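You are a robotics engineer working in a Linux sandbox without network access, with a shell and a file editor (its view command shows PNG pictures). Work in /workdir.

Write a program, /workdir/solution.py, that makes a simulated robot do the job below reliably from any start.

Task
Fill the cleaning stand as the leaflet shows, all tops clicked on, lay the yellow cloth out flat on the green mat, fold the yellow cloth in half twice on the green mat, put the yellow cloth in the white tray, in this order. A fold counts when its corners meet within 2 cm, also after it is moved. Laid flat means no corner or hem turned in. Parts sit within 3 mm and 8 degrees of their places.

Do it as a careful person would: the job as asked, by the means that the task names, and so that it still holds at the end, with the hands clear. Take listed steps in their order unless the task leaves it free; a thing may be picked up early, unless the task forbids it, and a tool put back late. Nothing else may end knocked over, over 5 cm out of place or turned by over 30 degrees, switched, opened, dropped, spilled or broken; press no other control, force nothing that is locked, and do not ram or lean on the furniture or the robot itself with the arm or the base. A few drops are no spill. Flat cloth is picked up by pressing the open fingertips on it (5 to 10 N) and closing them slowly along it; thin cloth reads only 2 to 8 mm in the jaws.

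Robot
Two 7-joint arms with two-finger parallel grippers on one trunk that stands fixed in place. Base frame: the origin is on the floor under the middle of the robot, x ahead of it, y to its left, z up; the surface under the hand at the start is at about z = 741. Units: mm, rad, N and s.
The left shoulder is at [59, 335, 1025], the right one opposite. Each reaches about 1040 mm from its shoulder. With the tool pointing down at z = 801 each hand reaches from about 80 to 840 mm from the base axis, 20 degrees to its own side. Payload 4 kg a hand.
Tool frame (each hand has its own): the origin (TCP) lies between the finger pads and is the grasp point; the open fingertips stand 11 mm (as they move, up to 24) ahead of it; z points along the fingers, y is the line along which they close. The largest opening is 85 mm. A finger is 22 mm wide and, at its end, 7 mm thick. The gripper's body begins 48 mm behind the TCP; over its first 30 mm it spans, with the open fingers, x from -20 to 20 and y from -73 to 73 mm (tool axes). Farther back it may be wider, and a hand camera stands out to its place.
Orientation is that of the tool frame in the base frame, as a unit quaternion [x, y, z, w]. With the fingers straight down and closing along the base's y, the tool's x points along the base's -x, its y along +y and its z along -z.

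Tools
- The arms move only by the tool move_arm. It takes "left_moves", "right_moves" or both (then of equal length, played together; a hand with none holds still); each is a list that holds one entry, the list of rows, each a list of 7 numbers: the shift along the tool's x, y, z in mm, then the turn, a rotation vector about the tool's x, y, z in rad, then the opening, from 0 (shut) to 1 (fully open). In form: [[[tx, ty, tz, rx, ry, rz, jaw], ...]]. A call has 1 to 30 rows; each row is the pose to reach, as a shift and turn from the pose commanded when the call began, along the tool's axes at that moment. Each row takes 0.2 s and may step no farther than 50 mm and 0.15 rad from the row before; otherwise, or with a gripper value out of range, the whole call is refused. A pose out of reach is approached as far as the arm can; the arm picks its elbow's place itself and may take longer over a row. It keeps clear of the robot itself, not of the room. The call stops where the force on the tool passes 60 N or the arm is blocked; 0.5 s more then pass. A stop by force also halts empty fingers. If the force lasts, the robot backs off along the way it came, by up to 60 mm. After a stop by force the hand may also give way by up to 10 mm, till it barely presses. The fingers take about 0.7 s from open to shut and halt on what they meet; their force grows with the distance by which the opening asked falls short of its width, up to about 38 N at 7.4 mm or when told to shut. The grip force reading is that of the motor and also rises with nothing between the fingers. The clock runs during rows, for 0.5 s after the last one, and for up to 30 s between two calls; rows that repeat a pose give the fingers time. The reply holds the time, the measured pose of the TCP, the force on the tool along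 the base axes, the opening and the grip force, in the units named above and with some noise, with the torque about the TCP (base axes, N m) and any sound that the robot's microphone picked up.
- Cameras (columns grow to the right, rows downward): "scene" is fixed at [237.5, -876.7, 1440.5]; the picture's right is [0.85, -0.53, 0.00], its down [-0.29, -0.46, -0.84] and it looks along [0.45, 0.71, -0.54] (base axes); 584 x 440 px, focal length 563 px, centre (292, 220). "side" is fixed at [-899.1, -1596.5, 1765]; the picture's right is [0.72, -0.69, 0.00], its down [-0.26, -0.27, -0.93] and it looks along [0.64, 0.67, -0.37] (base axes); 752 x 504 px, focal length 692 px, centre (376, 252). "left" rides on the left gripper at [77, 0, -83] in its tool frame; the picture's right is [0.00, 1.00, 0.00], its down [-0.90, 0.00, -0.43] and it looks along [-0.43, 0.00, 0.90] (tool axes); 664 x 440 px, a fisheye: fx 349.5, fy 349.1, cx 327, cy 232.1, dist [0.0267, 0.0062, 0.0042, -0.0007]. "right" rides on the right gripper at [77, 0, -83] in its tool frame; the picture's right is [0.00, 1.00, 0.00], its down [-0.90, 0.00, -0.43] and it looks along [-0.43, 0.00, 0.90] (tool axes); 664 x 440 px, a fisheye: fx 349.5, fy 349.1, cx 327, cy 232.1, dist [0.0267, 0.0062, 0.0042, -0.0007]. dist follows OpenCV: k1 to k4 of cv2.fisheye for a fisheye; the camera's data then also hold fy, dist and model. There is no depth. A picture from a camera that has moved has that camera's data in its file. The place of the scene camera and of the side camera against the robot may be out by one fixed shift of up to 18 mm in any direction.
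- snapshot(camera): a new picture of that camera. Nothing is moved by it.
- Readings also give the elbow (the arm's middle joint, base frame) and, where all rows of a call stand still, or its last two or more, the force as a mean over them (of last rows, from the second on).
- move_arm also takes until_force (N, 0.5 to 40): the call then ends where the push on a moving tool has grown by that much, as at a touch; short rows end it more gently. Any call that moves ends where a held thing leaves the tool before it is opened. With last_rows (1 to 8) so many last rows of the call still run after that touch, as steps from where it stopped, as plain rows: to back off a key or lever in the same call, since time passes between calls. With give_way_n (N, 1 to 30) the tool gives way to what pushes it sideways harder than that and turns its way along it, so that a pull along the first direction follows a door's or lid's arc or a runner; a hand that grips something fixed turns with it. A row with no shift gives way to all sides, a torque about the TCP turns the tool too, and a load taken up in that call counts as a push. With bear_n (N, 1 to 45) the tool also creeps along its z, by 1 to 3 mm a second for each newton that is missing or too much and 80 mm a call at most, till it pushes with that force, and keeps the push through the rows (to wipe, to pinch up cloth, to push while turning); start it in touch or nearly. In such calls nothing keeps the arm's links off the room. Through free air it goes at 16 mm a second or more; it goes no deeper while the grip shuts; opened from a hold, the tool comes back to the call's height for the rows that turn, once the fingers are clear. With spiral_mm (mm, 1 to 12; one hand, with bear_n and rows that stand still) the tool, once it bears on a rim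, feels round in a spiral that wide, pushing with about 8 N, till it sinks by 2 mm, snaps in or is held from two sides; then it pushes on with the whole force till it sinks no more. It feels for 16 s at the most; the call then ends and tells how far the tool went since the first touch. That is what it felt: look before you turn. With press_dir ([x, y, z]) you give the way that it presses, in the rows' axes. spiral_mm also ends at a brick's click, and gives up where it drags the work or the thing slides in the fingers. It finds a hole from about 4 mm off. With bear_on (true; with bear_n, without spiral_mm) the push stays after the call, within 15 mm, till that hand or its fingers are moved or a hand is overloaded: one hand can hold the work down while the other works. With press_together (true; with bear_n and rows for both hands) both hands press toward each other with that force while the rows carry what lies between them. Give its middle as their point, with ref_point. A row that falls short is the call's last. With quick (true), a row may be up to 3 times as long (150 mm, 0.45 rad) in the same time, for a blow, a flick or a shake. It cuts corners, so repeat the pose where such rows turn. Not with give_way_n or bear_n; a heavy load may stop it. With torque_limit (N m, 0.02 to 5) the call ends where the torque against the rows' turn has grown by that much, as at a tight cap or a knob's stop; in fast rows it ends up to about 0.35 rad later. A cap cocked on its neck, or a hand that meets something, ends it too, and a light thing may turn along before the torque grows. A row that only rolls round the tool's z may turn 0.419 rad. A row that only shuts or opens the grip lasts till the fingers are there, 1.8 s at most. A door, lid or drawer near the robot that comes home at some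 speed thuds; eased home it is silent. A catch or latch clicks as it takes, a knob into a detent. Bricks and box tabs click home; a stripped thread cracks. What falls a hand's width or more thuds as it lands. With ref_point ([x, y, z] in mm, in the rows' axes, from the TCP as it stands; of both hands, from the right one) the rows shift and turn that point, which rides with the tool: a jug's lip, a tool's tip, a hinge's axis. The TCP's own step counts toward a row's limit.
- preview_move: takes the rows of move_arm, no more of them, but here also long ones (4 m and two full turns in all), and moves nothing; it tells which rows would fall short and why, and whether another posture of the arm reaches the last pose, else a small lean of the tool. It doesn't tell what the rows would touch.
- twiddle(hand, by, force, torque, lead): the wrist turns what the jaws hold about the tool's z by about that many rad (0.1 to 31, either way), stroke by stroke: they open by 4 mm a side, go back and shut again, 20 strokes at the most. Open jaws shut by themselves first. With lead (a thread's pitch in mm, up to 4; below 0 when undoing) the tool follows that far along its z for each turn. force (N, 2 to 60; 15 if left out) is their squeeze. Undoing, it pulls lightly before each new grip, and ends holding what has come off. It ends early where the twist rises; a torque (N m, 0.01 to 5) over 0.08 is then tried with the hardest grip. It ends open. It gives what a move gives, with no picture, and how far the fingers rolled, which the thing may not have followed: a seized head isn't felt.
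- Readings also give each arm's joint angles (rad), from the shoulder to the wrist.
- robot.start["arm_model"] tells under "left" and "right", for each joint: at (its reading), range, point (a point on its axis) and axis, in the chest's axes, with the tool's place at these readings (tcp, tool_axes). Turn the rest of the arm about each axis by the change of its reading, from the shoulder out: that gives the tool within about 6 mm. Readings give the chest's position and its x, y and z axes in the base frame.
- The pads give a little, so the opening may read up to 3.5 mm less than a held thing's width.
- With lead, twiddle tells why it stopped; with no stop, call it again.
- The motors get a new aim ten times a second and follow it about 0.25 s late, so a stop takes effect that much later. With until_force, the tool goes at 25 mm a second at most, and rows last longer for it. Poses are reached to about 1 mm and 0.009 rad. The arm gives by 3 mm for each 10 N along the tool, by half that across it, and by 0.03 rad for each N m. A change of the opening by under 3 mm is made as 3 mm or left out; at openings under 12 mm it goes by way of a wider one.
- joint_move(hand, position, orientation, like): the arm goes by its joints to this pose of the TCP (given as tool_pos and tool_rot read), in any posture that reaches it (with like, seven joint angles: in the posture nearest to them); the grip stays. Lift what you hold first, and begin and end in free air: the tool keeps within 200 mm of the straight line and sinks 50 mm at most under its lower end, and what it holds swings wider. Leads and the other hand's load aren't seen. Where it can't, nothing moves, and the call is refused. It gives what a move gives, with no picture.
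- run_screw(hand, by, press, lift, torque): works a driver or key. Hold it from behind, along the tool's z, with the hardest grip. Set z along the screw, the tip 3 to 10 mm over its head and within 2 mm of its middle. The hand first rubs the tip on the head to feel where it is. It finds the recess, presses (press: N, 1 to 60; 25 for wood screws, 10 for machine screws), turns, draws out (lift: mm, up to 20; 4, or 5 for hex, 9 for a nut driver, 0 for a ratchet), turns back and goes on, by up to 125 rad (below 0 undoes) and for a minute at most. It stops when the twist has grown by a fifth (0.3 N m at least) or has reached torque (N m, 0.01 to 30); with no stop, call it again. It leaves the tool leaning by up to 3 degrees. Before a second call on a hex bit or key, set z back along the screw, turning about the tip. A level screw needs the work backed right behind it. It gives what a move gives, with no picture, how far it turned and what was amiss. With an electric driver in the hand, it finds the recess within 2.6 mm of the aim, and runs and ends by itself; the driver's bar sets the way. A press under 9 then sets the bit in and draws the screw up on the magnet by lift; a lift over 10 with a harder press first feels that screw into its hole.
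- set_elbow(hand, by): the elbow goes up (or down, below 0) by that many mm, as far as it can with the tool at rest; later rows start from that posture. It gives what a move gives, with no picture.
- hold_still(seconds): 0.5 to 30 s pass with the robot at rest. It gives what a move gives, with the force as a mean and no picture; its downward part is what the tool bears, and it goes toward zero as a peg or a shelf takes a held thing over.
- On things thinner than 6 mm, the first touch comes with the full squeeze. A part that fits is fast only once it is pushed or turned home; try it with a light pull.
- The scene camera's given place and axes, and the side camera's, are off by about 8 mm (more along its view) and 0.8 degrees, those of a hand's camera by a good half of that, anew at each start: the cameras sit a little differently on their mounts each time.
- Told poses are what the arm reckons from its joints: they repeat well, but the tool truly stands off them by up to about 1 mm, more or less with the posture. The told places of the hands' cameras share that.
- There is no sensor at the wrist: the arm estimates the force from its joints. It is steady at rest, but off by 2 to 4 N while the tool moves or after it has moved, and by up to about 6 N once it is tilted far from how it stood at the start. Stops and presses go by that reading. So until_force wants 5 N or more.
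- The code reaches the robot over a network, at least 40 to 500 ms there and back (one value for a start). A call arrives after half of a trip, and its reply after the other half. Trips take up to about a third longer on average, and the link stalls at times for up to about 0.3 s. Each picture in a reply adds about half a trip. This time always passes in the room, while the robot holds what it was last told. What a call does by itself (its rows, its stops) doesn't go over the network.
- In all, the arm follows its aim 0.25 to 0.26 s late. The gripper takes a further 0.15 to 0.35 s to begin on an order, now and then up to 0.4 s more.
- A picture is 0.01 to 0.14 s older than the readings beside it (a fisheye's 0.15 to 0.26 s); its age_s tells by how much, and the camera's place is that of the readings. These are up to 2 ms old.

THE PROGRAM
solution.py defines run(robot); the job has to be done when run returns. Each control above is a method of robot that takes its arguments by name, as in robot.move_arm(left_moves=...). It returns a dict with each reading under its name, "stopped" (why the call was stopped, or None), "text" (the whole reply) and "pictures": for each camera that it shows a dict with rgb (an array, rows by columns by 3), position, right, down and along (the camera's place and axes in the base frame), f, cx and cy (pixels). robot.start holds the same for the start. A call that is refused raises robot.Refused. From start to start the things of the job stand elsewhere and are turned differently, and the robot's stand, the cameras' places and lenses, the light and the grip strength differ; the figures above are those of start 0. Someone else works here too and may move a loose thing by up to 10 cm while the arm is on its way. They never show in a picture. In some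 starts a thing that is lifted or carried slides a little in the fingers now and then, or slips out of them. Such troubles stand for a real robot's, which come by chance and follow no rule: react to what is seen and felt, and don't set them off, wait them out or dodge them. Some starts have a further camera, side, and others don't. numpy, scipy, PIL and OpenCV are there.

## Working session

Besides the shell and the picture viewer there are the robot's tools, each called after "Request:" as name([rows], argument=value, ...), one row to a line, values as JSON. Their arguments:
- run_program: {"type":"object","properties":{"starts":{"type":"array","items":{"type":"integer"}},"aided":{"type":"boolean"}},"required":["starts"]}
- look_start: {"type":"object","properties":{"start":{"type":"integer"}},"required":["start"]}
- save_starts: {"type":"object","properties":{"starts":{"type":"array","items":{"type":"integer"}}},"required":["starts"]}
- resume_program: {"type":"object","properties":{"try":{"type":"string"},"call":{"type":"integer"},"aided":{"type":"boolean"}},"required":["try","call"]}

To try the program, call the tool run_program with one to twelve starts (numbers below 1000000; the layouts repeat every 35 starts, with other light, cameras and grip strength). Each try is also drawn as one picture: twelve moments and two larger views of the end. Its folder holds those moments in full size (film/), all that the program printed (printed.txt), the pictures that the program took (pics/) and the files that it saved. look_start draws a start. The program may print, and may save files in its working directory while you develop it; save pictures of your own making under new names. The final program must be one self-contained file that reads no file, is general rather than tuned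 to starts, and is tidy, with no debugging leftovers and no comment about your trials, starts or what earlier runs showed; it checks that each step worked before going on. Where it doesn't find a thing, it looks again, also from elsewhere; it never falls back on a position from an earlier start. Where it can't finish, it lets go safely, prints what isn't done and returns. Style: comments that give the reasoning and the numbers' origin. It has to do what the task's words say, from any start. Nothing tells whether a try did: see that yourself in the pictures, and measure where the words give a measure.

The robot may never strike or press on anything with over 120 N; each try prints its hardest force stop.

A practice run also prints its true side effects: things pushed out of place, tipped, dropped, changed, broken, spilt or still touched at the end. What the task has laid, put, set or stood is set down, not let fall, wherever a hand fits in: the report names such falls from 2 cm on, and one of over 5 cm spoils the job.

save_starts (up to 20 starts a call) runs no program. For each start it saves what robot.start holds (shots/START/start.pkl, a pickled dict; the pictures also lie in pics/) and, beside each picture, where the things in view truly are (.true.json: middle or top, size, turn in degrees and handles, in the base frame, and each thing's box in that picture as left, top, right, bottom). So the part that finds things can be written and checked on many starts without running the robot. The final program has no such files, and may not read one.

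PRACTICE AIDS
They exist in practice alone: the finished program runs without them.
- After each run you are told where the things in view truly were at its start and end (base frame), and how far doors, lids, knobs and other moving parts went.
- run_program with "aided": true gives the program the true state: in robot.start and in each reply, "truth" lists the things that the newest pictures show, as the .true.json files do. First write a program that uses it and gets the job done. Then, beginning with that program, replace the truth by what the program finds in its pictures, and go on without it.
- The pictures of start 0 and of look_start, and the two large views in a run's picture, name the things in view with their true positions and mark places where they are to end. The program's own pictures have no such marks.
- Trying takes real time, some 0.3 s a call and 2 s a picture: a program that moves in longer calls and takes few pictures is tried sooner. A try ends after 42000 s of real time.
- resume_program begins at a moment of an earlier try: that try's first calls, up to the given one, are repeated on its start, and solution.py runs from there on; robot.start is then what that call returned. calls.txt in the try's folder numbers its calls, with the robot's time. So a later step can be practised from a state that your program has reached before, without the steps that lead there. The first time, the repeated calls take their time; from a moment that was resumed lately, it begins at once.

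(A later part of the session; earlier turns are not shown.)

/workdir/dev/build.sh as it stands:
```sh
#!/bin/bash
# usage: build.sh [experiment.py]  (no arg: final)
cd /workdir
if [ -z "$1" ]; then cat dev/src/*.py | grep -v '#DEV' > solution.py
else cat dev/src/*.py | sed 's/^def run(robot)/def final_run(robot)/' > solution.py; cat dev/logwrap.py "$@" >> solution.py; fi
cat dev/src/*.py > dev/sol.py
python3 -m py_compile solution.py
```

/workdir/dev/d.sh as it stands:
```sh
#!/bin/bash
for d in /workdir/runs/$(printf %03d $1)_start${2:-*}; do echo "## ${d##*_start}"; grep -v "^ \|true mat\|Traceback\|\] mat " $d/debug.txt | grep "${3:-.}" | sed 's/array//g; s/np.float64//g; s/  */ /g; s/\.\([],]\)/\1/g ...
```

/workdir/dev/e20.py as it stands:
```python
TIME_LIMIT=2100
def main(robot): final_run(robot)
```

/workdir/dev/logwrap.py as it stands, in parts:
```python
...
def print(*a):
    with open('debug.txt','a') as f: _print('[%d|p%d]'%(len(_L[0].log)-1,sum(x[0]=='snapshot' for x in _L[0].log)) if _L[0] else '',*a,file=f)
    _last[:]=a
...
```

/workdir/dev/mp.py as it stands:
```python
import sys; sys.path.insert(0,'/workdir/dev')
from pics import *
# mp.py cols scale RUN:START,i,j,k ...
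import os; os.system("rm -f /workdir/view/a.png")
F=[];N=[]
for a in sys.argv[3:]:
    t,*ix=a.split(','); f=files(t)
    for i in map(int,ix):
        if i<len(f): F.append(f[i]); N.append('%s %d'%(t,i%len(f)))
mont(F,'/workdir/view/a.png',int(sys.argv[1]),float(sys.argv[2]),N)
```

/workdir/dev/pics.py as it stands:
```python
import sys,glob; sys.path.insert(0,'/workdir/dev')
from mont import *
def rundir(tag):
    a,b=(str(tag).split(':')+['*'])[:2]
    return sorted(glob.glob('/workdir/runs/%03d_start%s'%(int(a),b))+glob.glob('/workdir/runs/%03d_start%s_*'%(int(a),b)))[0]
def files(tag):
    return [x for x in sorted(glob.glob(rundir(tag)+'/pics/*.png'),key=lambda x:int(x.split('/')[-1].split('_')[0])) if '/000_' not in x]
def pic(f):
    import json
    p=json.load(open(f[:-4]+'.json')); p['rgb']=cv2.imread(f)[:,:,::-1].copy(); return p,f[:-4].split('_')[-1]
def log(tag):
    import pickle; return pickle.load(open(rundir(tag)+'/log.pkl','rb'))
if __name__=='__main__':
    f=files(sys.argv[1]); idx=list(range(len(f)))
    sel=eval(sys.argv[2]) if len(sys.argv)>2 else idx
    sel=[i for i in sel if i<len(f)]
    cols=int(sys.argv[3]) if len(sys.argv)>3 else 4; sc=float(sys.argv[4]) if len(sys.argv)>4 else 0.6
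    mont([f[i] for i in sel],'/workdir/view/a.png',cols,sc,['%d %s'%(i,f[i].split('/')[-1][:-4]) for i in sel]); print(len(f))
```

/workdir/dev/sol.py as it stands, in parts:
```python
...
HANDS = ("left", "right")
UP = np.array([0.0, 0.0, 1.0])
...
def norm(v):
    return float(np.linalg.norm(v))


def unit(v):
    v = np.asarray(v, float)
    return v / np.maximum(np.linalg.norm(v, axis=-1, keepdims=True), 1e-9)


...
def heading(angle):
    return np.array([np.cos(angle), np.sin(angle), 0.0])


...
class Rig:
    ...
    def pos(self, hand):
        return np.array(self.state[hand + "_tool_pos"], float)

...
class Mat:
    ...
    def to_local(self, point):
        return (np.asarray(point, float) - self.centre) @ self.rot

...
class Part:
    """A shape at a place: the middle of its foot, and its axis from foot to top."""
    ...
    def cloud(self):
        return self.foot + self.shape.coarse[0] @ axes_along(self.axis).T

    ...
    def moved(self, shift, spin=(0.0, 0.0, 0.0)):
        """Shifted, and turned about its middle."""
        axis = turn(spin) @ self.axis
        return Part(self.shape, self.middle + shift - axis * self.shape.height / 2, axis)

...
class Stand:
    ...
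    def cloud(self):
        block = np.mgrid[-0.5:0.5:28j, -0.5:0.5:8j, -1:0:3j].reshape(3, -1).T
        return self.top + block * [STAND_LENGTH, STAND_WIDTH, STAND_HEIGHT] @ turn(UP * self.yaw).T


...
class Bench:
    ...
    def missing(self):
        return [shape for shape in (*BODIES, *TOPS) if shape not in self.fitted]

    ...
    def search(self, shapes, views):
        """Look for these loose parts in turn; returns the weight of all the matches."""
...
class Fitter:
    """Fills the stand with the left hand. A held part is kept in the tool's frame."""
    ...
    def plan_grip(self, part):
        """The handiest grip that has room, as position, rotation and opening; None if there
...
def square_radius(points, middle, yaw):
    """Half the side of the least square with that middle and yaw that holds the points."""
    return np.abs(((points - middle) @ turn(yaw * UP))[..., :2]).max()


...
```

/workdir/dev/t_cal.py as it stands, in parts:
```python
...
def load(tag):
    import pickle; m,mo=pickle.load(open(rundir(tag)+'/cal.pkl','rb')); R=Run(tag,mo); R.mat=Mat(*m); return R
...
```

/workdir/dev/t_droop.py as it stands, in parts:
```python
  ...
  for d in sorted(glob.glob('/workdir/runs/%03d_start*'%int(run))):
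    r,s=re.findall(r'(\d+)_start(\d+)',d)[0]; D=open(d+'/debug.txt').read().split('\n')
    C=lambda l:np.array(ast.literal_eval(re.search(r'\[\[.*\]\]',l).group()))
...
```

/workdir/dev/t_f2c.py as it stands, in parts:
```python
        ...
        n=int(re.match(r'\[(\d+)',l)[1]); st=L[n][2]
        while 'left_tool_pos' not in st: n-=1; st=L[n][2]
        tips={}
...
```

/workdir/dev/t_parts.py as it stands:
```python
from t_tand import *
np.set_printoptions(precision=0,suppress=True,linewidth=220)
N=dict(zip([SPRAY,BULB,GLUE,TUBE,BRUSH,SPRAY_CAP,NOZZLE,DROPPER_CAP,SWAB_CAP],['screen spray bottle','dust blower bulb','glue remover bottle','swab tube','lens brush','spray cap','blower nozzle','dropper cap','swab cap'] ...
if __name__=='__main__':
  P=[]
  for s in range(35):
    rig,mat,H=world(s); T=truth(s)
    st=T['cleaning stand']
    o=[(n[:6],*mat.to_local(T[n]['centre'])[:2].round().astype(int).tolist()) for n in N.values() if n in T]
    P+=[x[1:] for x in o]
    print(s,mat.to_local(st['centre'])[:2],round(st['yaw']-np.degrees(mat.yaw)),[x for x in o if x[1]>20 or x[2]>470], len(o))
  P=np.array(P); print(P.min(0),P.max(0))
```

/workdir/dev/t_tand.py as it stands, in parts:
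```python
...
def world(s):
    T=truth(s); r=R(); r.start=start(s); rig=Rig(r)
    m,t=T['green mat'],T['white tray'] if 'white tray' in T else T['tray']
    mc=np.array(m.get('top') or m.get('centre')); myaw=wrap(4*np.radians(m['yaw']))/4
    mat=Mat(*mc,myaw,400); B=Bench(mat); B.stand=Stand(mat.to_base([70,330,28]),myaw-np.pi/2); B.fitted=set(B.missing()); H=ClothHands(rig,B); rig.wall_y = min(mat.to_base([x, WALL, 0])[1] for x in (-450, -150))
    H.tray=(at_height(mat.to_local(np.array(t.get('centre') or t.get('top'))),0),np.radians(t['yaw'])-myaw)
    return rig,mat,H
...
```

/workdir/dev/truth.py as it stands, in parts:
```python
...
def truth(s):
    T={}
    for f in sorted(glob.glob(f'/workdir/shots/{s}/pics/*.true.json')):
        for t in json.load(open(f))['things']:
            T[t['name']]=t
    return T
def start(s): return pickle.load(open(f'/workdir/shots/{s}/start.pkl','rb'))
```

```bash
cd /workdir && dev/build.sh dev/e20.py; cd dev; sed -i "s/st=T\['cleaning stand'\]/st=T.get('cleaning stand') or dict(centre=[0,0,0],yaw=0)/" t_parts.py; python3 t_parts.py | tail -16; cat > t_moved.py <<'E'
import pickle,glob,numpy as np,re
from t_parts import *
W={}
for f in sorted(glob.glob('../runs/*/log.pkl')):
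    s=int(re.search(r'start(\d+)',f).group(1)); 
    try: L=pickle.load(open(f,'rb'))
    except Exception: continue
    if L[0][2].get('time_s',1)>0: continue
    if s%35 not in W: W[s%35]=world(s%35)[1]
    mat=W[s%35]; last={}; near={}
    for i,(n,kw,r) in enumerate(L):
        if 'left_tool_pos' in r:
            for k,v in last.items():
                for h in HANDS:
                    if norm(np.array(r[h+'_tool_pos'])-v['centre'])<(60 if 'cloth' not in k else 200): near[k]=True
        t=r.get('truth')
        if not t: continue
        for o in (t['things'] if isinstance(t,dict) else t):
            if 'centre' not in o: continue
            k=o['name']
            if k in last and not near.get(k) and norm(np.subtract(o['centre'],last[k]['centre']))>15:
                print(f[8:-8],i,k,mat.to_local(last[k]['centre'])[:2],mat.to_local(o['centre'])[:2],'%.0f'%norm(np.subtract(o['centre'],last[k]['centre'])),last[k].get('yaw'),o.get('yaw'),last[k].get('tilt'),o.get('tilt'))
            last[k]=o
E
python3 t_moved.py | awk '{k=$1; sub(/.*start/,"",k); if(!(k" "$3 in S)){S[k" "$3]=1; print}}'
```

```text
20 [-613.  -98.] 7 [] 9
21 [ 70. 330.] -90 [('dust b', -130, 491), ('droppe', 12, 488)] 9
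22 [ 71. 330.] -90 [('screen', -103, 484)] 9
23 [ 68. 331.] -90 [] 9
24 [ 71. 330.] -90 [] 9
25 [ 70. 330.] -90 [] 9
26 [ 69. 331.] -90 [('spray ', -57, 492)] 9
27 [ 74. 330.] -90 [('screen', -89, 514)] 9
28 [ 71. 330.] -90 [('swab t', -140, 485)] 9
29 [ 71. 330.] -90 [] 9
30 [ 70. 331.] -90 [('blower', 152, 413)] 9
31 [ 68. 331.] -90 [('screen', 36, 482)] 9
32 [ 68. 331.] -90 [('swab t', -16, 476), ('blower', -217, 483)] 9
33 [ 68. 330.] -90 [] 9
34 [ 72. 330.] -90 [] 9
[-227  110] [152 517]Traceback (most recent call last):
  File "/workdir/dev/t_moved.py", line 8, in <module>
    if L[0][2].get('time_s',1)>0: continue
       ~~~~^^^
KeyError: 2
```

```bash
cd /workdir/dev; sed -i "s/    if L\[0\]\[2\].get('time_s',1)>0: continue/    if not isinstance(L[0],tuple) or L[0][2].get('time_s',1)>0: continue/" t_moved.py; python3 t_moved.py | awk '{k=$1; sub(/.*start/,"",k); if(!(k" "$3 in S)){S[k" "$3]=1; print}}'
```

```text
011_start9 85 dust blower bulb [-50. 456.] [-30. 402.] 58 165.0 173.0 0 0
031_start24 299 screen spray bottle [-111.  233.] [-118.  277.] 45 128.0 143.0 0 0
031_start5 357 lens brush [-106.  259.] [-74. 294.] 53 -84.0 169.0 0 90
031_start5 357 dropper cap [-111.  303.] [-143.  333.] 43 -137.0 -51.0 90 90
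048_start17 196 swab tube [-197.  237.] [-199.  187.] 50 -66.0 -40.0 0 45
048_start29 236 dust blower bulb [-222.  210.] [-379.  320.] 554 150.0 76.0 0 46
052_start27 87 dust blower bulb [-24. 280.] [  1. 352.] 76 90.0 77.0 0 3
053_start17 203 lens brush [-149.  230.] [-112.  210.] 49 -75.0 -117.0 0 88
054_start21 156 spray cap [ -9. 419.] [-36. 368.] 57 -5.0 -6.0 0 0
062_start30 85 dust blower bulb [-85. 378.] [-163.  354.] 82 -80.0 -81.0 0 0
069_start51 86 dust blower bulb [-169.  473.] [-204.  426.] 59 64.0 62.0 0 0
069_start55 87 dust blower bulb [-134.  390.] [-35. 392.] 100 -68.0 -66.0 0 3
074_start64 156 spray cap [  3. 284.] [-59. 297.] 64 43.0 44.0 0 0
074_start67 204 dropper cap [-180.  264.] [-85. 291.] 99 -128.0 49.0 90 90
074_start70 158 spray cap [-81. 243.] [-166.  281.] 93 13.0 14.0 0 0
074_start77 157 spray cap [-52. 271.] [-51. 336.] 65 -49.0 -47.0 0 0
074_start95 158 spray cap [-160.  453.] [-220.  383.] 92 171.0 172.0 0 0
075_start91 87 dust blower bulb [-130.  491.] [-206.  454.] 86 164.0 130.0 0 79
```

```bash
cd /workdir/dev; nproc; cat > t_grip2.py <<'E'
from t_parts import *
import sys
from multiprocessing import Pool
def part_of(shape,t,mat):
    ax=UP if t['tilt']<45 else heading(np.radians(t['yaw'])) if t['tilt']<135 else -UP
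    if abs(ax[2])<.5: ax=unit(ax+UP*np.tan(shape.rest_pitch))
    return Part(shape,np.array(t['centre'])-ax*shape.height/2,ax)
def job(s):
    rng=np.random.default_rng(s); rig,mat,H=world(s); T=truth(s); B=H.bench; B.fitted=set(); out=[]
    B.loose={sh:part_of(sh,T[n],mat) for sh,n in N.items()}; F=Fitter(rig,B)
    for sh in B.missing():
        p0=B.loose[sh]; cl=B.cloud(sh)[:,:2]; n=0
        while n<8:
            p=p0.moved(rng.uniform(50,100)*heading(rng.uniform(0,7)),UP*rng.uniform(0,7)*(rng.random()<.5))
            L=mat.to_local(p.cloud())
            if L[:,0].min()<-240 or L[:,1].max()>530 or L[:,0].max()>205: continue
            if np.linalg.norm(p.cloud()[::5,None,:2]-cl[::2],axis=2).min()<10 or square_radius((mat.to_local(p.middle)-[70,330,0])*[106/28,1,0],np.zeros(3),0)<106: continue
            n+=1; B.loose[sh]=p
            g=F.plan_grip(p)
            if not g:
                keep=B.loose; B.loose={sh:p}; g=F.plan_grip(p); B.loose=keep
                if not g: out.append((s,sh.name,mat.to_local(p.middle)[:2].round(),(p.axis@mat.rot).round(1).tolist()))
        del B.loose[sh]; B.fitted.add(sh)
    return out
if __name__=='__main__':
    import sol; sol.print=lambda *a:None
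    R=sum(Pool(8).map(job,range(35)),[])
    for r in R: print(*r)
    print(len(R),'of',35*9*8)
E
time python3 t_grip2.py | tail -70
```

```text
2
2 blower nozzle [-44. 520.] [-1.0, 0.0, 0.0]
3 dropper cap [-93. 501.] [-0.9, -0.4, 0.0]
4 dropper cap [-30. 518.] [-1.0, 0.1, 0.0]
4 dropper cap [ 41. 520.] [1.0, -0.0, 0.0]
7 blower nozzle [-220.  497.] [-0.8, -0.7, 0.0]
9 dropper cap [ 49. 516.] [0.9, 0.4, 0.0]
15 dropper cap [-203.  499.] [-1.0, -0.3, 0.0]
16 dropper cap [188. 217.] [0.3, -0.9, 0.0]
16 dropper cap [187. 228.] [-0.2, 1.0, 0.0]
21 dropper cap [-34. 517.] [-0.9, 0.5, 0.0]
26 blower nozzle [-96. 505.] [-0.9, -0.4, 0.0]
27 dropper cap [-213.  500.] [1.0, 0.3, 0.0]
30 blower nozzle [182. 343.] [-0.7, 0.7, 0.0]
34 blower nozzle [ 16. 286.] [0.1, -1.0, 0.0]
14 of 2520
real	4m20.032s
user	8m17.119s
sys	0m7.906s
```

```bash
cd /workdir; python3 dev/cs.py 75 | cut -c1-700; dev/d.sh 75 104 'flipped\|opened\|beyond\|edge p\|tow\|CLOTH\|in tray\|patch\|felt' 200 | tail -19
```

```text
65: | | | | | | | | | | | !(lower nozzle is no longer where it was) | !(re is no way to grip the blower nozzle) | !(re is no way to grip the blower nozzle) | !(re is no way to grip the blower nozzle) | !(re is no way to grip the blower nozzle) | !(re is no way to grip the blower nozzle) | !(re is no way to grip the blower nozzle) NOT:ere is no way to grip the blower nozzle.
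72: stand(1 troubles) | .27#82 r8.8 l2.0 c290 .44#92 !(no second corner lies open) r2.0 c329 l2.0 c323 .73#109 P2.3 .78#112 | .99#113 FLAT P2.3/2.3 | .50#119 oh23/24 R(2,5,0.97,0) F2.9:3.3/2.9:3.1 !(test abort) | .50#123 oh23/25 R(2,4,0.97,0) F2.3:19.0/3.6:0.3 | .26#132 S11 R(5,9,0.95,0) E5.2 S12 | .25#138 S8 R(1,1,0.96,0) in-3 Done.
73: stand(0 troubles) | .25#72 r2.4 l1.6 c308 .56#81 P2.0 .77#84 | 1.00#85 FLAT P2.4/2.4 | .51#91 oh23/22 R(6,6,0.96,0) F3.2:1.4/2.4:12.2 !(test abort) | .50#95 oh22/24 R(5,5,0.97,0) F3.2:3.6/2.4:13.7 | .26#104 S15 R(2,8,0.98,0) E5.6 S16 | .25#110 S17 R(8,1,0.93,71) in-17 Done.
84: stand(0 troubles) | .31#71 r0.4 P2.3 l2.1 c314 .48#83 !(no second corner lies open) r2.1 c333 l1.7 c350 .67#100 P2.1 .74#103 | 1.00#104 FLAT P2.3/2.3 | .50#110 oh24/26 R(4,4,0.97,0) F2.7:11.3/3.6:0.2 !(test abort) | .50#114 oh24/26 R(3,3,0.97,0) F3.1:4.6/2.7:3.7 | .26#123 S9 R(4,7,0.96,0) E5.2 S9 | .25#129 S8 R(2,1,0.97,0) in-18 Done.
87: stand(0 troubles) | .29#71 r2.1 l2.1 c310 .45#80 !(no second corner lies open) r2.1 c321 l2.1 c309 .56#97 P2.1 .74#100 | .98#101 FLAT P2.3/2.3 | .50#107 oh25/21 R(6,4,0.96,0) F2.3:11.6/2.3:15.3 !(test abort) | .50#111 oh25/21 R(6,4,0.97,0) F2.3:12.4/3.2:2.6 | .26#120 S11 R(0.5,8,0.97,0) E4.8 S12 | .25#126 S8 R(4,3,0.96,0) in-16 Done.
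91: stand(1 troubles) | .23#81 r2.8 l2.0 c167 r2.0 c325 l2.0 c321 .49#108 P2.4 .79#111 | .99#112 FLAT P2.4/2.4 | .49#118 oh26/24 R(2,2,0.97,0) F2.8:4.3/2.4:18.6 !(test abort) | .49#122 oh26/24 R(2,3,0.96,0) F2.8:9.0/2.8:3.0 | .26#131 S10 R(4,5,0.98,0) E5.6 S10 | .26#137 S14 R(7,4,0.95,0) in-7 Done.
93: stand(0 troubles) | .30#74 r0.0 P2.1 l2.1 c335 .43#87 P2.4 .79#90 | 1.01#91 FLAT P2.4/2.4 | .49#97 oh26/28 R(-1,4,0.97,0) F2.8:22.2/3.1:3.5 !(test abort) | .49#101 oh27/28 R(-4,2,0.98,0) F2.4:21.5/3.1:1.6 | .26#110 S7 R(2,7,0.96,0) E5.6 S7 | .25#116 S7 R(2,0.58,0.96,0) in-24 Done.
99: stand(0 troubles) | .30#71 r0.0 P1.9 l1.9 c332 .52#83 P1.9 .68#86 | .88#87 f1.2 P6.5/2.7 .81#93 | 1.01#94 FLAT P2.4/2.4 | .50#100 oh23/24 R(5,3,0.97,0) F2.7:9.6/2.4:36.8 !(test abort) | .50#104 oh23/25 R(5,2,0.98,0) F3.2:1.6/3.2:1.4 | .26#113 S12 R(3,6,0.97,0) E4.9 S12 | .26#119 S10 R(5,3,0.96,0) in-1 Done.
104: stand(0 troubles) | .29#71 r1.9 l1.9 c326 .51#83 P2.5 .67#86 | .87#87 f1.2 P7.8/8.1 .80#93 | 1.01#94 FLAT P2.5/2.5 | .50#100 oh24/27 R(7,4,0.97,0) F3.1:2.0/2.8:9.3 !(test abort) | .50#104 oh25/28 R(3,4,0.97,0) F3.1:3.4/2.8:4.8 | .26#113 S14 R(4,7,0.96,0) E5.6 S15 | .26#119 S29 R(9,4,0.94,0) in-13 Done.
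111: stand(0 troubles) | .30#71 r1.5 l1.9 c321 .47#80 !(no second corner lies open) r1.9 c315 l1.9 c326 .64#98 P2.2 .76#101 | 1.00#102 FLAT P2.2/2.2 | .50#108 oh24/25 R(3,4,0.97,0) F3.0:9.5/3.3:1.3 !(test abort) | .50#112 oh25/25 R(2,4,0.97,0) F3.0:14.1/2.2:43.7 | .26#121 S10 R(4,6,0.96,0) E4.4 S9 | .25#127 S11 R(4,1,0.97,0) in-28 Done.
113: stand(2 troubles) | .31#87 r0.0 P2.8 l2.0 c360 .54#100 P2.0 .71#103 | 1.01#104 FLAT P2.4/2.4 | .50#110 oh23/24 R(5,5,0.96,0) F3.2:3.7/3.2:2.2 !(test abort) | .50#114 oh23/26 R(6,5,0.96,0) F2.4:37.1/3.2:1.1 | .26#123 S14 R(5,7,0.96,0) E5.2 S13 | .25#129 S12 R(2,2,0.97,0) in-15 Done.
130: stand(0 troubles) | .27#73 r2.3 l2.0 c289 .46#83 !(no second corner lies open) r2.0 c278 l2.0 c314 .49#100 P2.7 .65#103 | .96#104 .96#105 f0.1 P0.0/2.7 !(the cloth is not in the fingers) | .91#110 f0.2 P3.1/3.9 .63#116 | 1.00#117 FLAT P2.3/2.3 | .49#123 oh25/25 R(1,3,0.96,0) F3.1:2.1/2.7:3.5 !(test abort) | .49#127 oh25/26 R(-0.4,3,0.97,0) F3.1:3.0/2.7:4.4 | .26#136 S13 R(2,6,0.97,0) E5.1 S12 | .23#142 S13 R(7,4,0.84,1404) r2.0 l2.0 c293 .52#152 P2.0 .64#155 | .81#156 .81#157 f0.1 P4.7/8.6 .65#163 NOT:he yellow cloth. Reason: dev time limit.
[465|p104] CLOTH shut [[25, 43, 3], [-267, 36, 16], [-272, 27, 10], [21, 42, 1]] 0.5 t 1062.9
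[485|p105] patch True 0.50 box [296. 153] [151. 297. 150. 289] [0.9 0.6 0.2 0.3]
[485|p105] CLOTH [[25, 43, 3], [-269, 38, -10], [-270, 31, -16], [20, 41, 1]] 0.5 t 1116.2
[495|p108] CLOTH shut [[24, 43, 3], [-271, 35, 17], [-274, 29, 12], [20, 41, 1]] 0.51 t 1148.0
[496|p108] flipped [(3.1, ([ 2.5, 2.1, -2.3])), (2.8, ([-2.3, -5.3, 0.5]))]
[497|p109] CLOTH flipped [[24, 42, 3], [18, 33, 35], [29, 26, 30], [20, 41, 1]] 0.24 t 1154.7
[500|p111] CLOTH opened [[24, 42, 3], [16, 31, 40], [24, 20, 41], [20, 41, 1]] 0.24 t 1157.3
[518|p114] patch True 0.26 box [153. 156] [157. 153. 152. 149] [0.5 0.3 0.6 0.6]
[518|p114] CLOTH [[25, 42, 3], [29, 44, 4], [32, 36, 6], [20, 41, 1]] 0.25 t 1204.2
[518|p114] beyond [7.82 2.82 0. ]
[524|p115] felt right [-101.19 -94.55 -3.42] pitch 0.00
[525|p115] edge pinched 5.6 [-80.18 -73.62 2.08] [-80.44 -72.45 0. ]
[526|p116] CLOTH [[25, 42, 3], [31, 45, 4], [34, 37, 6], [20, 41, 1]] 0.24 t 1221.0
[526|p116] tow [-132.99 -65.37 -28.12] 0.0 -49.31658452036279
[528|p116] towed
[529|p117] CLOTH towed [[92, -299, 5], [103, -286, 5], [111, -285, 8], [90, -306, 3]] 0.24 t 1233.8
[544|p120] patch True 0.26 box [158. 153] [141. 149. 143. 154] [1.6 0.3 0.5 0.5]
[544|p120] CLOTH [[92, -299, 5], [103, -286, 5], [110, -286, 8], [90, -306, 3]] 0.27 t 1269.8
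[544|p120] in tray -12.70650593780924
```

```bash
cd /workdir/dev; python3 mp.py 3 0.8 75:104,115,116,119 75:130,138,139,142 && cp ../view/a.png ../view/b.png; python3 top.py 4 380 75:104,113,119 75:130,136,142 75:73,104,110 75:91,131,137
```

```text
(no output)
```

View /workdir/view/b.png

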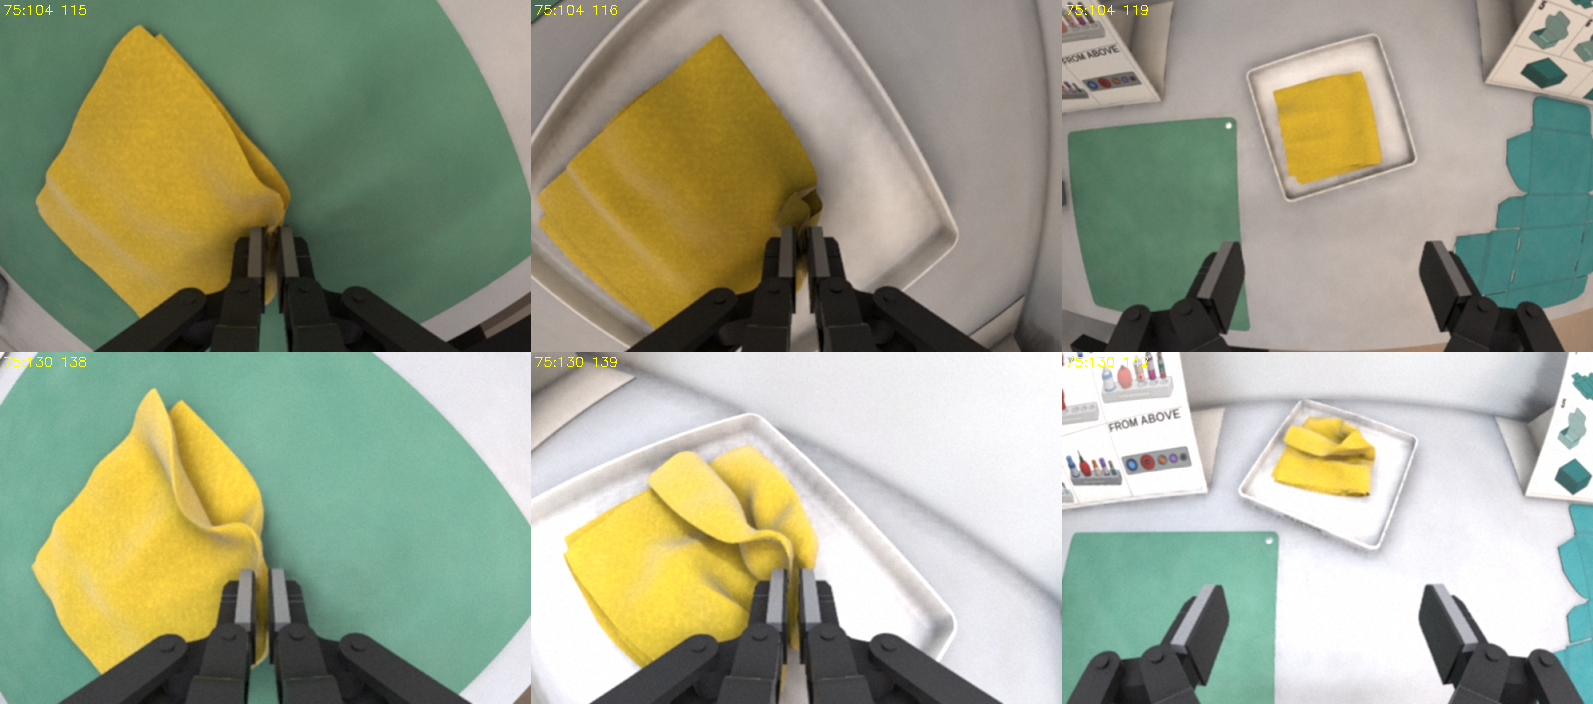

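View /workdir/view/a.png

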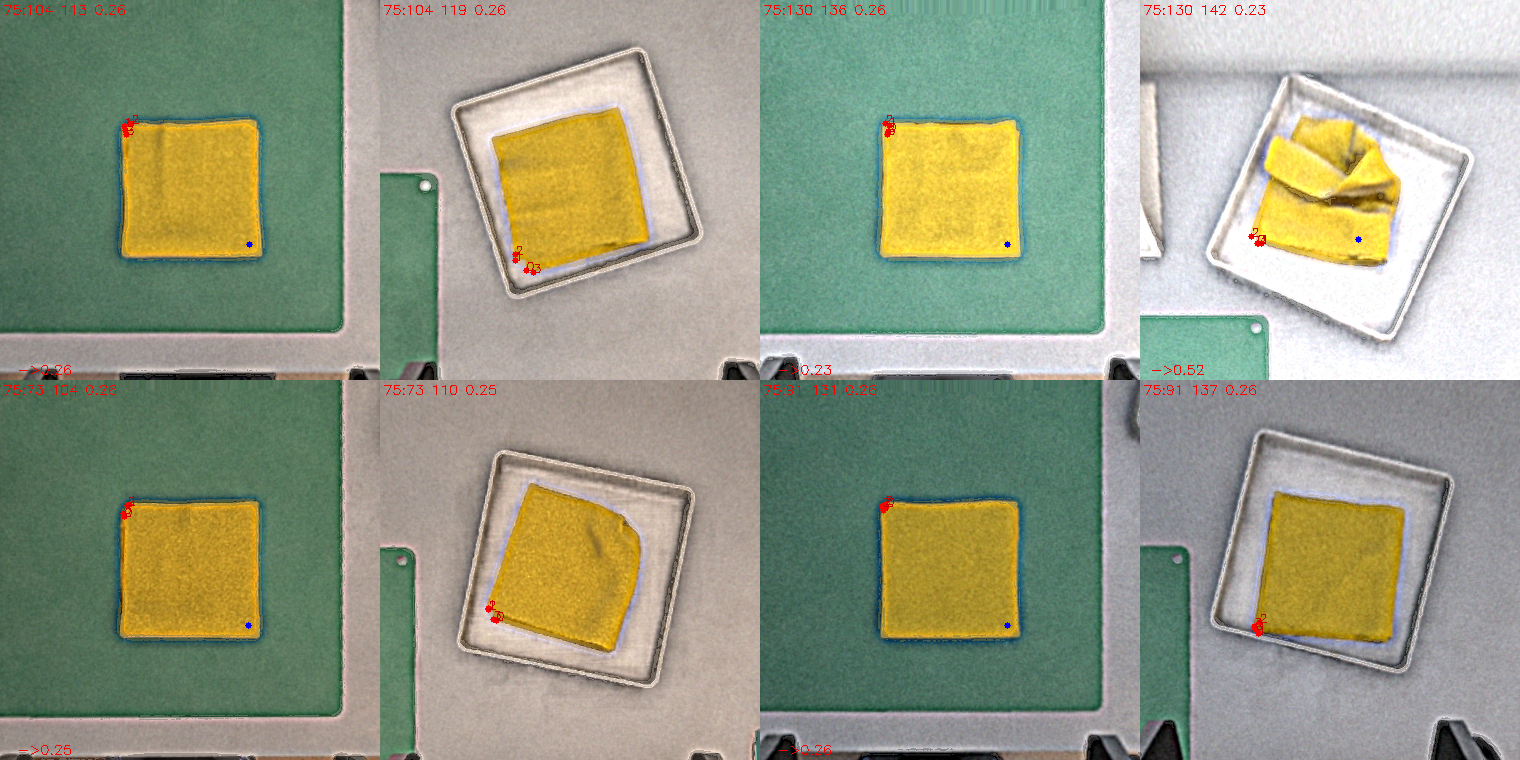

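```bash
cd /workdir/dev; cat t_tow4.py | head -40; ls ../runs | sed 's/_start/ /' | awk '$1>=60{a[$1]=a[$1]" "$2} END{for(k in a) print k,a[k]}' | sort; cat src/70_*.py
```

```text
from t_cal import *
import re,ast,glob
for run in sys.argv[1:]:
  for d in sorted(glob.glob('/workdir/runs/%03d_start*'%int(run))):
    r,s=re.findall(r'(\d+)_start(\d+)',d)[0]; tag='%d:%s'%(int(r),s)
    D=open(d+'/debug.txt').read().split('\n')
    for k,l in enumerate(D):
        if '] tow [' not in l: continue
        n=int(re.match(r'\[(\d+)',l)[1]); L=log(tag); R=load(tag)
        while L[n+1][0]=='move_arm' and L[n+1][2]['right_opening']<12: n+=1
        st=L[n][2]; rot=Rotation.from_quat(st['right_tool_rot']).as_matrix()
        print(tag,int(s)%35,l.split('tow')[1],st['right_tool_pos'],'pitch %.2f roll %.2f'%(np.arcsin(rot[2,0]),np.arcsin(rot[2,1])),st['right_opening'],st['right_gripper_force'])
060  1
061  1
062  26 30 31 37 38 39 40 44 45 46 47 48
063  31
064  31
065  31
066  31
067  31
068  31
069  49 50 51 52 53 54 55 56 57 58 59 60
070  56
071  56
072  56
073  56
074  62 63 64 67 68 69 70 71 76 77 78 95
075  104 111 113 130 65 72 73 84 87 91 93 99

# ---------------------------------------------------------------- seeing the cloth

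CLOTH = 297.0  # its side when it lies relaxed; it can be pushed together by some per cent
TRAY, TRAY_RIM = 212.0, 23.0  # the side of the tray's rim, and its height over the mat


def yellowness(view):
    """From -1 to 1, and 0 half way across the cloth's edge."""
    red, green_part, blue = cv2.split(cv2.GaussianBlur(view.colour, (0, 0), 0.7))
    return np.clip(4 * ((np.minimum(red, green_part) - blue) / (green_part + 0.03) - 0.31), -1, 1)


def across(direction):
    return np.cross(UP, direction)


def square_radius(points, middle, yaw):
    """Half the side of the least square with that middle and yaw that holds the points."""
    return np.abs(((points - middle) @ turn(yaw * UP))[..., :2]).max()


def line_through(points):
    """The best straight line: a point, its direction from first to last, and the worst miss."""
    middle = points.mean(axis=0)
    direction = np.linalg.svd(points - middle, full_matrices=False)[2][0]
    direction *= np.sign(direction @ (points[-1] - points[0]))
    return middle, direction, np.abs((points - middle) @ across(direction)).max()


def hanging_tip(views, mat, top, depth=130):
    """The lowest 30 mm of the cloth that hangs from `top`, as those points (mat's axes) within
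    `depth` of it along y that every view shows yellow, or all but one in which a finger hides them."""
    points = at_height(top, 0) + np.mgrid[-130:131:3, -depth:depth + 1:3, 50:int(top[2]) - 70:2].reshape(3, -1).T
    hidden = np.zeros(len(points))
    for view in views:
        pixels = np.rint(view.project(mat.to_base(points))).astype(int)
        inside = view.inside(pixels)
        columns, rows = pixels[inside].T
        fingers = view.own_fingers()
        yellow = ndimage.binary_dilation(yellowness(view) > -0.25, iterations=2)  # edge on, the tip is very thin
        cloth = np.any([fingers, *blobs(yellow | fingers, 2000)], axis=0)
        hidden = hidden[inside] + fingers[rows, columns]
        keep = cloth[rows, columns] & (hidden < len(views) / 2)
        points, hidden = points[inside][keep], hidden[keep]
    if len(points) < 30:
        raise Trouble("the cloth does not hang from the hand")
    lowest = points[np.argmin(points[:, 2] + 10 * hidden)]
    return points[(np.abs(points - lowest) <= [40, 40, 30]).all(axis=1)]


def search_tray(views, mat):
    """The middle of the tray and the yaw of its sides (mat's axes), from its rim: a thin bright square."""
    pitch = 1.5
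    x, y = np.meshgrid(np.arange(-100, 520, pitch), np.arange(-600, -30, pitch))
    grid = np.dstack([x, y, np.full_like(x, TRAY_RIM)])
    ridges = [cv2.morphologyEx(np.log(view.value + 0.05), cv2.MORPH_TOPHAT, disc(3)) for view in views]
    ridge = seen_from_above(views, [np.minimum(own / 0.08, 1) for own in ridges],
                            [view.own_fingers() for view in views], mat.to_base(grid))
    best = (0.0, None, None)
    for yaw in np.arange(-np.pi / 4, np.pi / 4, 0.02):
        corners = 110 + ring(TRAY / np.sqrt(2) / pitch, 4) @ turn(UP * (yaw + np.pi / 4)).T
        square = cv2.polylines(np.zeros((221, 221), np.float32), [np.rint(corners[:, :2]).astype(np.int32)], True, 1.0)
        match = cv2.filter2D(ridge, -1, square / square.sum(), borderType=cv2.BORDER_CONSTANT)
        if match.max() > best[0]:
            best = (match.max(), at_height(grid.reshape(-1, 3)[np.argmax(match)], 0), yaw)
    print('tray', best, mat.to_base(best[1]), np.degrees(best[2] + mat.yaw)) #DEV
    return best[1:] if best[0] > 0.4 else None  # that share of the rim has to show


class Corner:
    """Where two stretches of an outline meet; both run away from there in steps of 1 mm."""

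    def __init__(self, stretches):
        (a, first, bend_a), (b, second, bend_b) = (line_through(own[8:48]) for own in stretches)
        self.edges, self.inward = (first, second), unit(first + second)
        self.angle = wrap(bearing(second) - bearing(first))
        self.point = a + first * ((b - a) @ across(second)) / min(first @ across(second), -0.3)
        self.tip = stretches[0][0]
        # Below 1 for a corner of the cloth that lies open: square, sharp, and with straight edges.
        self.flaw = max(abs(self.angle - np.pi / 2) / 0.3, norm(self.point - self.tip) / 8.5, max(bend_a, bend_b) / 2.4)


class Patch:
    """The cloth as one view from above shows it, in the mat's axes."""

    def __init__(self, view, mat):
        x, y = np.meshgrid(np.arange(BENCH_FRONT - 60, 460), np.arange(-680, BENCH_LEFT))
        self.mat, self.grid = mat, np.dstack([x, y, np.zeros_like(x)])
        yellow, known = self.yellow_in(view)
        if not (found := blobs(yellow, 4000)):
            raise Trouble("the yellow cloth is not in view")
        self.mask = ndimage.binary_fill_holes(found[0])
        self.whole = known[ndimage.binary_dilation(self.mask, iterations=3)].all()
        self.points = self.grid[self.mask]
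        self.area, self.middle = len(self.points), self.points.mean(axis=0)
        self.depth = ndimage.distance_transform_edt(self.mask)  # how far inside the outline
        light = sample(np.log(view.colour[..., 1] + 0.05), view.project(mat.to_base(self.grid)))
        self.light = cv2.GaussianBlur(light, (0, 0), 1.5)
        # The outline runs anticlockwise in even steps of 1 mm.
        rim = ndimage.gaussian_filter1d(outline(self.mask)[::-1], 1.0, axis=0, mode="wrap") + self.grid[0, 0, :2]
        walked = np.cumsum(np.linalg.norm(rim - np.roll(rim, 1, axis=0), axis=1))
        steps = np.arange(walked[-1])
        self.outline = np.column_stack([*(np.interp(steps, walked, axis) for axis in rim.T), 0 * steps])
        self.corners = sorted(map(self.corner_at, self.bends()), key=lambda corner: corner.flaw)

    def yellow_in(self, view):
        """Which points of the grid are yellow in that view, and which it shows at all.
        The sheen on a ridge is pale, so thin slits are closed."""
        pixels = view.project(self.mat.to_base(self.grid + 1.5 * UP))
        known = view.inside(pixels) & (sample(view.own_fingers().astype(np.float32), pixels) < 0.5)
        yellow = known & (sample(yellowness(view), pixels) > 0)
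        return cv2.morphologyEx(yellow.astype(np.uint8), cv2.MORPH_CLOSE, disc(4)) > 0, known

    def still_there(self, view, point, radius):
        """Whether a close view shows the outline round that point where it was, within some 10 mm."""
        yellow, known = self.yellow_in(view)
        known &= np.linalg.norm(self.grid - point, axis=2) < radius
        rim = self.mask & ~ndimage.binary_erosion(self.mask)
        print('still', np.sum(known & (yellow != self.mask)) / max(np.sum(known & rim), 1), np.sum(known & rim)) #DEV
        return np.sum(known & (yellow != self.mask)) <= 10 * np.sum(known & rim)

    def bends(self):
        """The steps at which the outline turns left sharply."""
        ahead, behind = np.roll(self.outline, -12, axis=0) - self.outline, self.outline - np.roll(self.outline, 12, axis=0)
        turning = np.arctan2(np.cross(behind, ahead)[:, 2], np.sum(behind * ahead, axis=1))
        return np.flatnonzero((turning > 0.6) & (turning == ndimage.maximum_filter1d(turning, 31, mode="wrap")))

    def corner_at(self, step):
        reach = np.arange(min(int(CLOTH), len(self.outline) // 2))
        return Corner([self.outline[(step + way * reach) % len(self.outline)] for way in (1, -1)])

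    def farthest(self, direction):
        """The corner, good or bad, that lies farthest that way."""
        return max(self.corners or [self.corner_at(np.argmax(self.outline @ direction))],
                   key=lambda corner: corner.tip @ direction)

    def inward(self, point, radius=45):
        return unit(self.points[np.linalg.norm(self.points - point, axis=1) < radius].mean(axis=0) - point)

    def next_corner(self, held):
        """Of the corners on the robot's side, the outermost as seen from the held one at the left.
        No cloth lies beyond the line between the two, where it would stay draped over it."""
        far = [corner for corner in self.corners if norm(corner.tip - at_height(held, 0)) > 130]
        return min(far or [self.farthest(-LEFT)], key=lambda corner: bearing(across(corner.tip - held)))

    def true_edges(self):
        """Pairs of open corners with a whole side between them; seen from outside, the left one first."""
        pairs = itertools.permutations([corner for corner in self.corners if corner.flaw < 1], 2)
        return [(left.point, right.point) for left, right in pairs
                if 0.88 * CLOTH < norm(side := right.point - left.point) < 1.05 * CLOTH
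                and min(left.edges[0] @ side, -right.edges[1] @ side) > 0.95 * norm(side)]

    def shadows(self):
        """Where narrow shadows lie; smooth cloth has none."""
        return cv2.morphologyEx(self.light, cv2.MORPH_BLACKHAT, disc(7)) > 0.08

    def creases(self):
        """The area of those shadows, well inside the outline."""
        return np.sum(self.shadows() & (self.depth > 20))

    def flaw_at(self, corner):
        """Below 1 where the corner lies open. One that curls keeps its outline, but is 30 % darker, not 10."""
        light = self.light[(self.depth > 4) & (np.linalg.norm(self.grid - corner.tip, axis=2) < 35)]
        return max(corner.flaw, (np.median(light) - light.min()) / 0.18 if len(light) else 0)

    def smooth_place(self):
        """As far out as smooth cloth leaves room for a pinch, best to the far left, where a
        folded cloth has its corners; and the radius of the largest smooth circle."""
        room = ndimage.distance_transform_edt(self.mask & ~self.shadows())[self.mask]
        worth = np.minimum(room, 42) + 0.01 * np.linalg.norm(self.points - self.middle + [10, 20, 0], axis=1)
        return self.points[np.argmax(worth)], room.max()

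    def is_flat(self, slack):
        """Four true corners and the full size: no corner or hem is turned in. The least tuck shortens a side by 10 mm."""
        return (self.area > 0.95 * CLOTH ** 2 and self.side_lengths().min() > 0.97 * CLOTH - 1.5 * slack
                and max(map(self.flaw_at, self.four_corners())) < 1.15 + slack / 6)

    def is_rectangle(self, length, width, less=10, more=14, share=0.92):
        """Whether it fills a rectangle of about that size. Edges that miss each other by
        20 mm in a fold add 10 mm to the length, and the fold's bulge adds about 4 more."""
        _, _, *size = self.box()
        excess = np.array(size) - [length, width]
        print('rectangle?', excess, self.area / np.prod(size), self.creases()) #DEV
        return -less < excess.min() and excess.max() < more and self.area > share * np.prod(size)

    def box(self):
        """The least rectangle round the cloth: its middle, the direction of the axis that
        points most nearly at the robot, and its length that way and across."""
        (x, y), _, degrees = cv2.minAreaRect(self.outline[:, :2].astype(np.float32))
        way = -heading(wrap(4 * np.radians(degrees)) / 4)
        return np.array([x, y, 0.0]), way, np.ptp(self.outline @ way), np.ptp(self.outline @ across(way))

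    def four_corners(self):
        """Of a roughly rectangular cloth, anticlockwise from the near left one."""
        way = self.box()[1]
        return [self.farthest(heading(bearing(way) + (k - 0.5) * np.pi / 2)) for k in range(4)]

    def side_lengths(self):
        """The near, right, far and left side."""
        points = np.array([corner.point for corner in self.four_corners()])
        return np.linalg.norm(np.roll(points, -1, axis=0) - points, axis=1)
```

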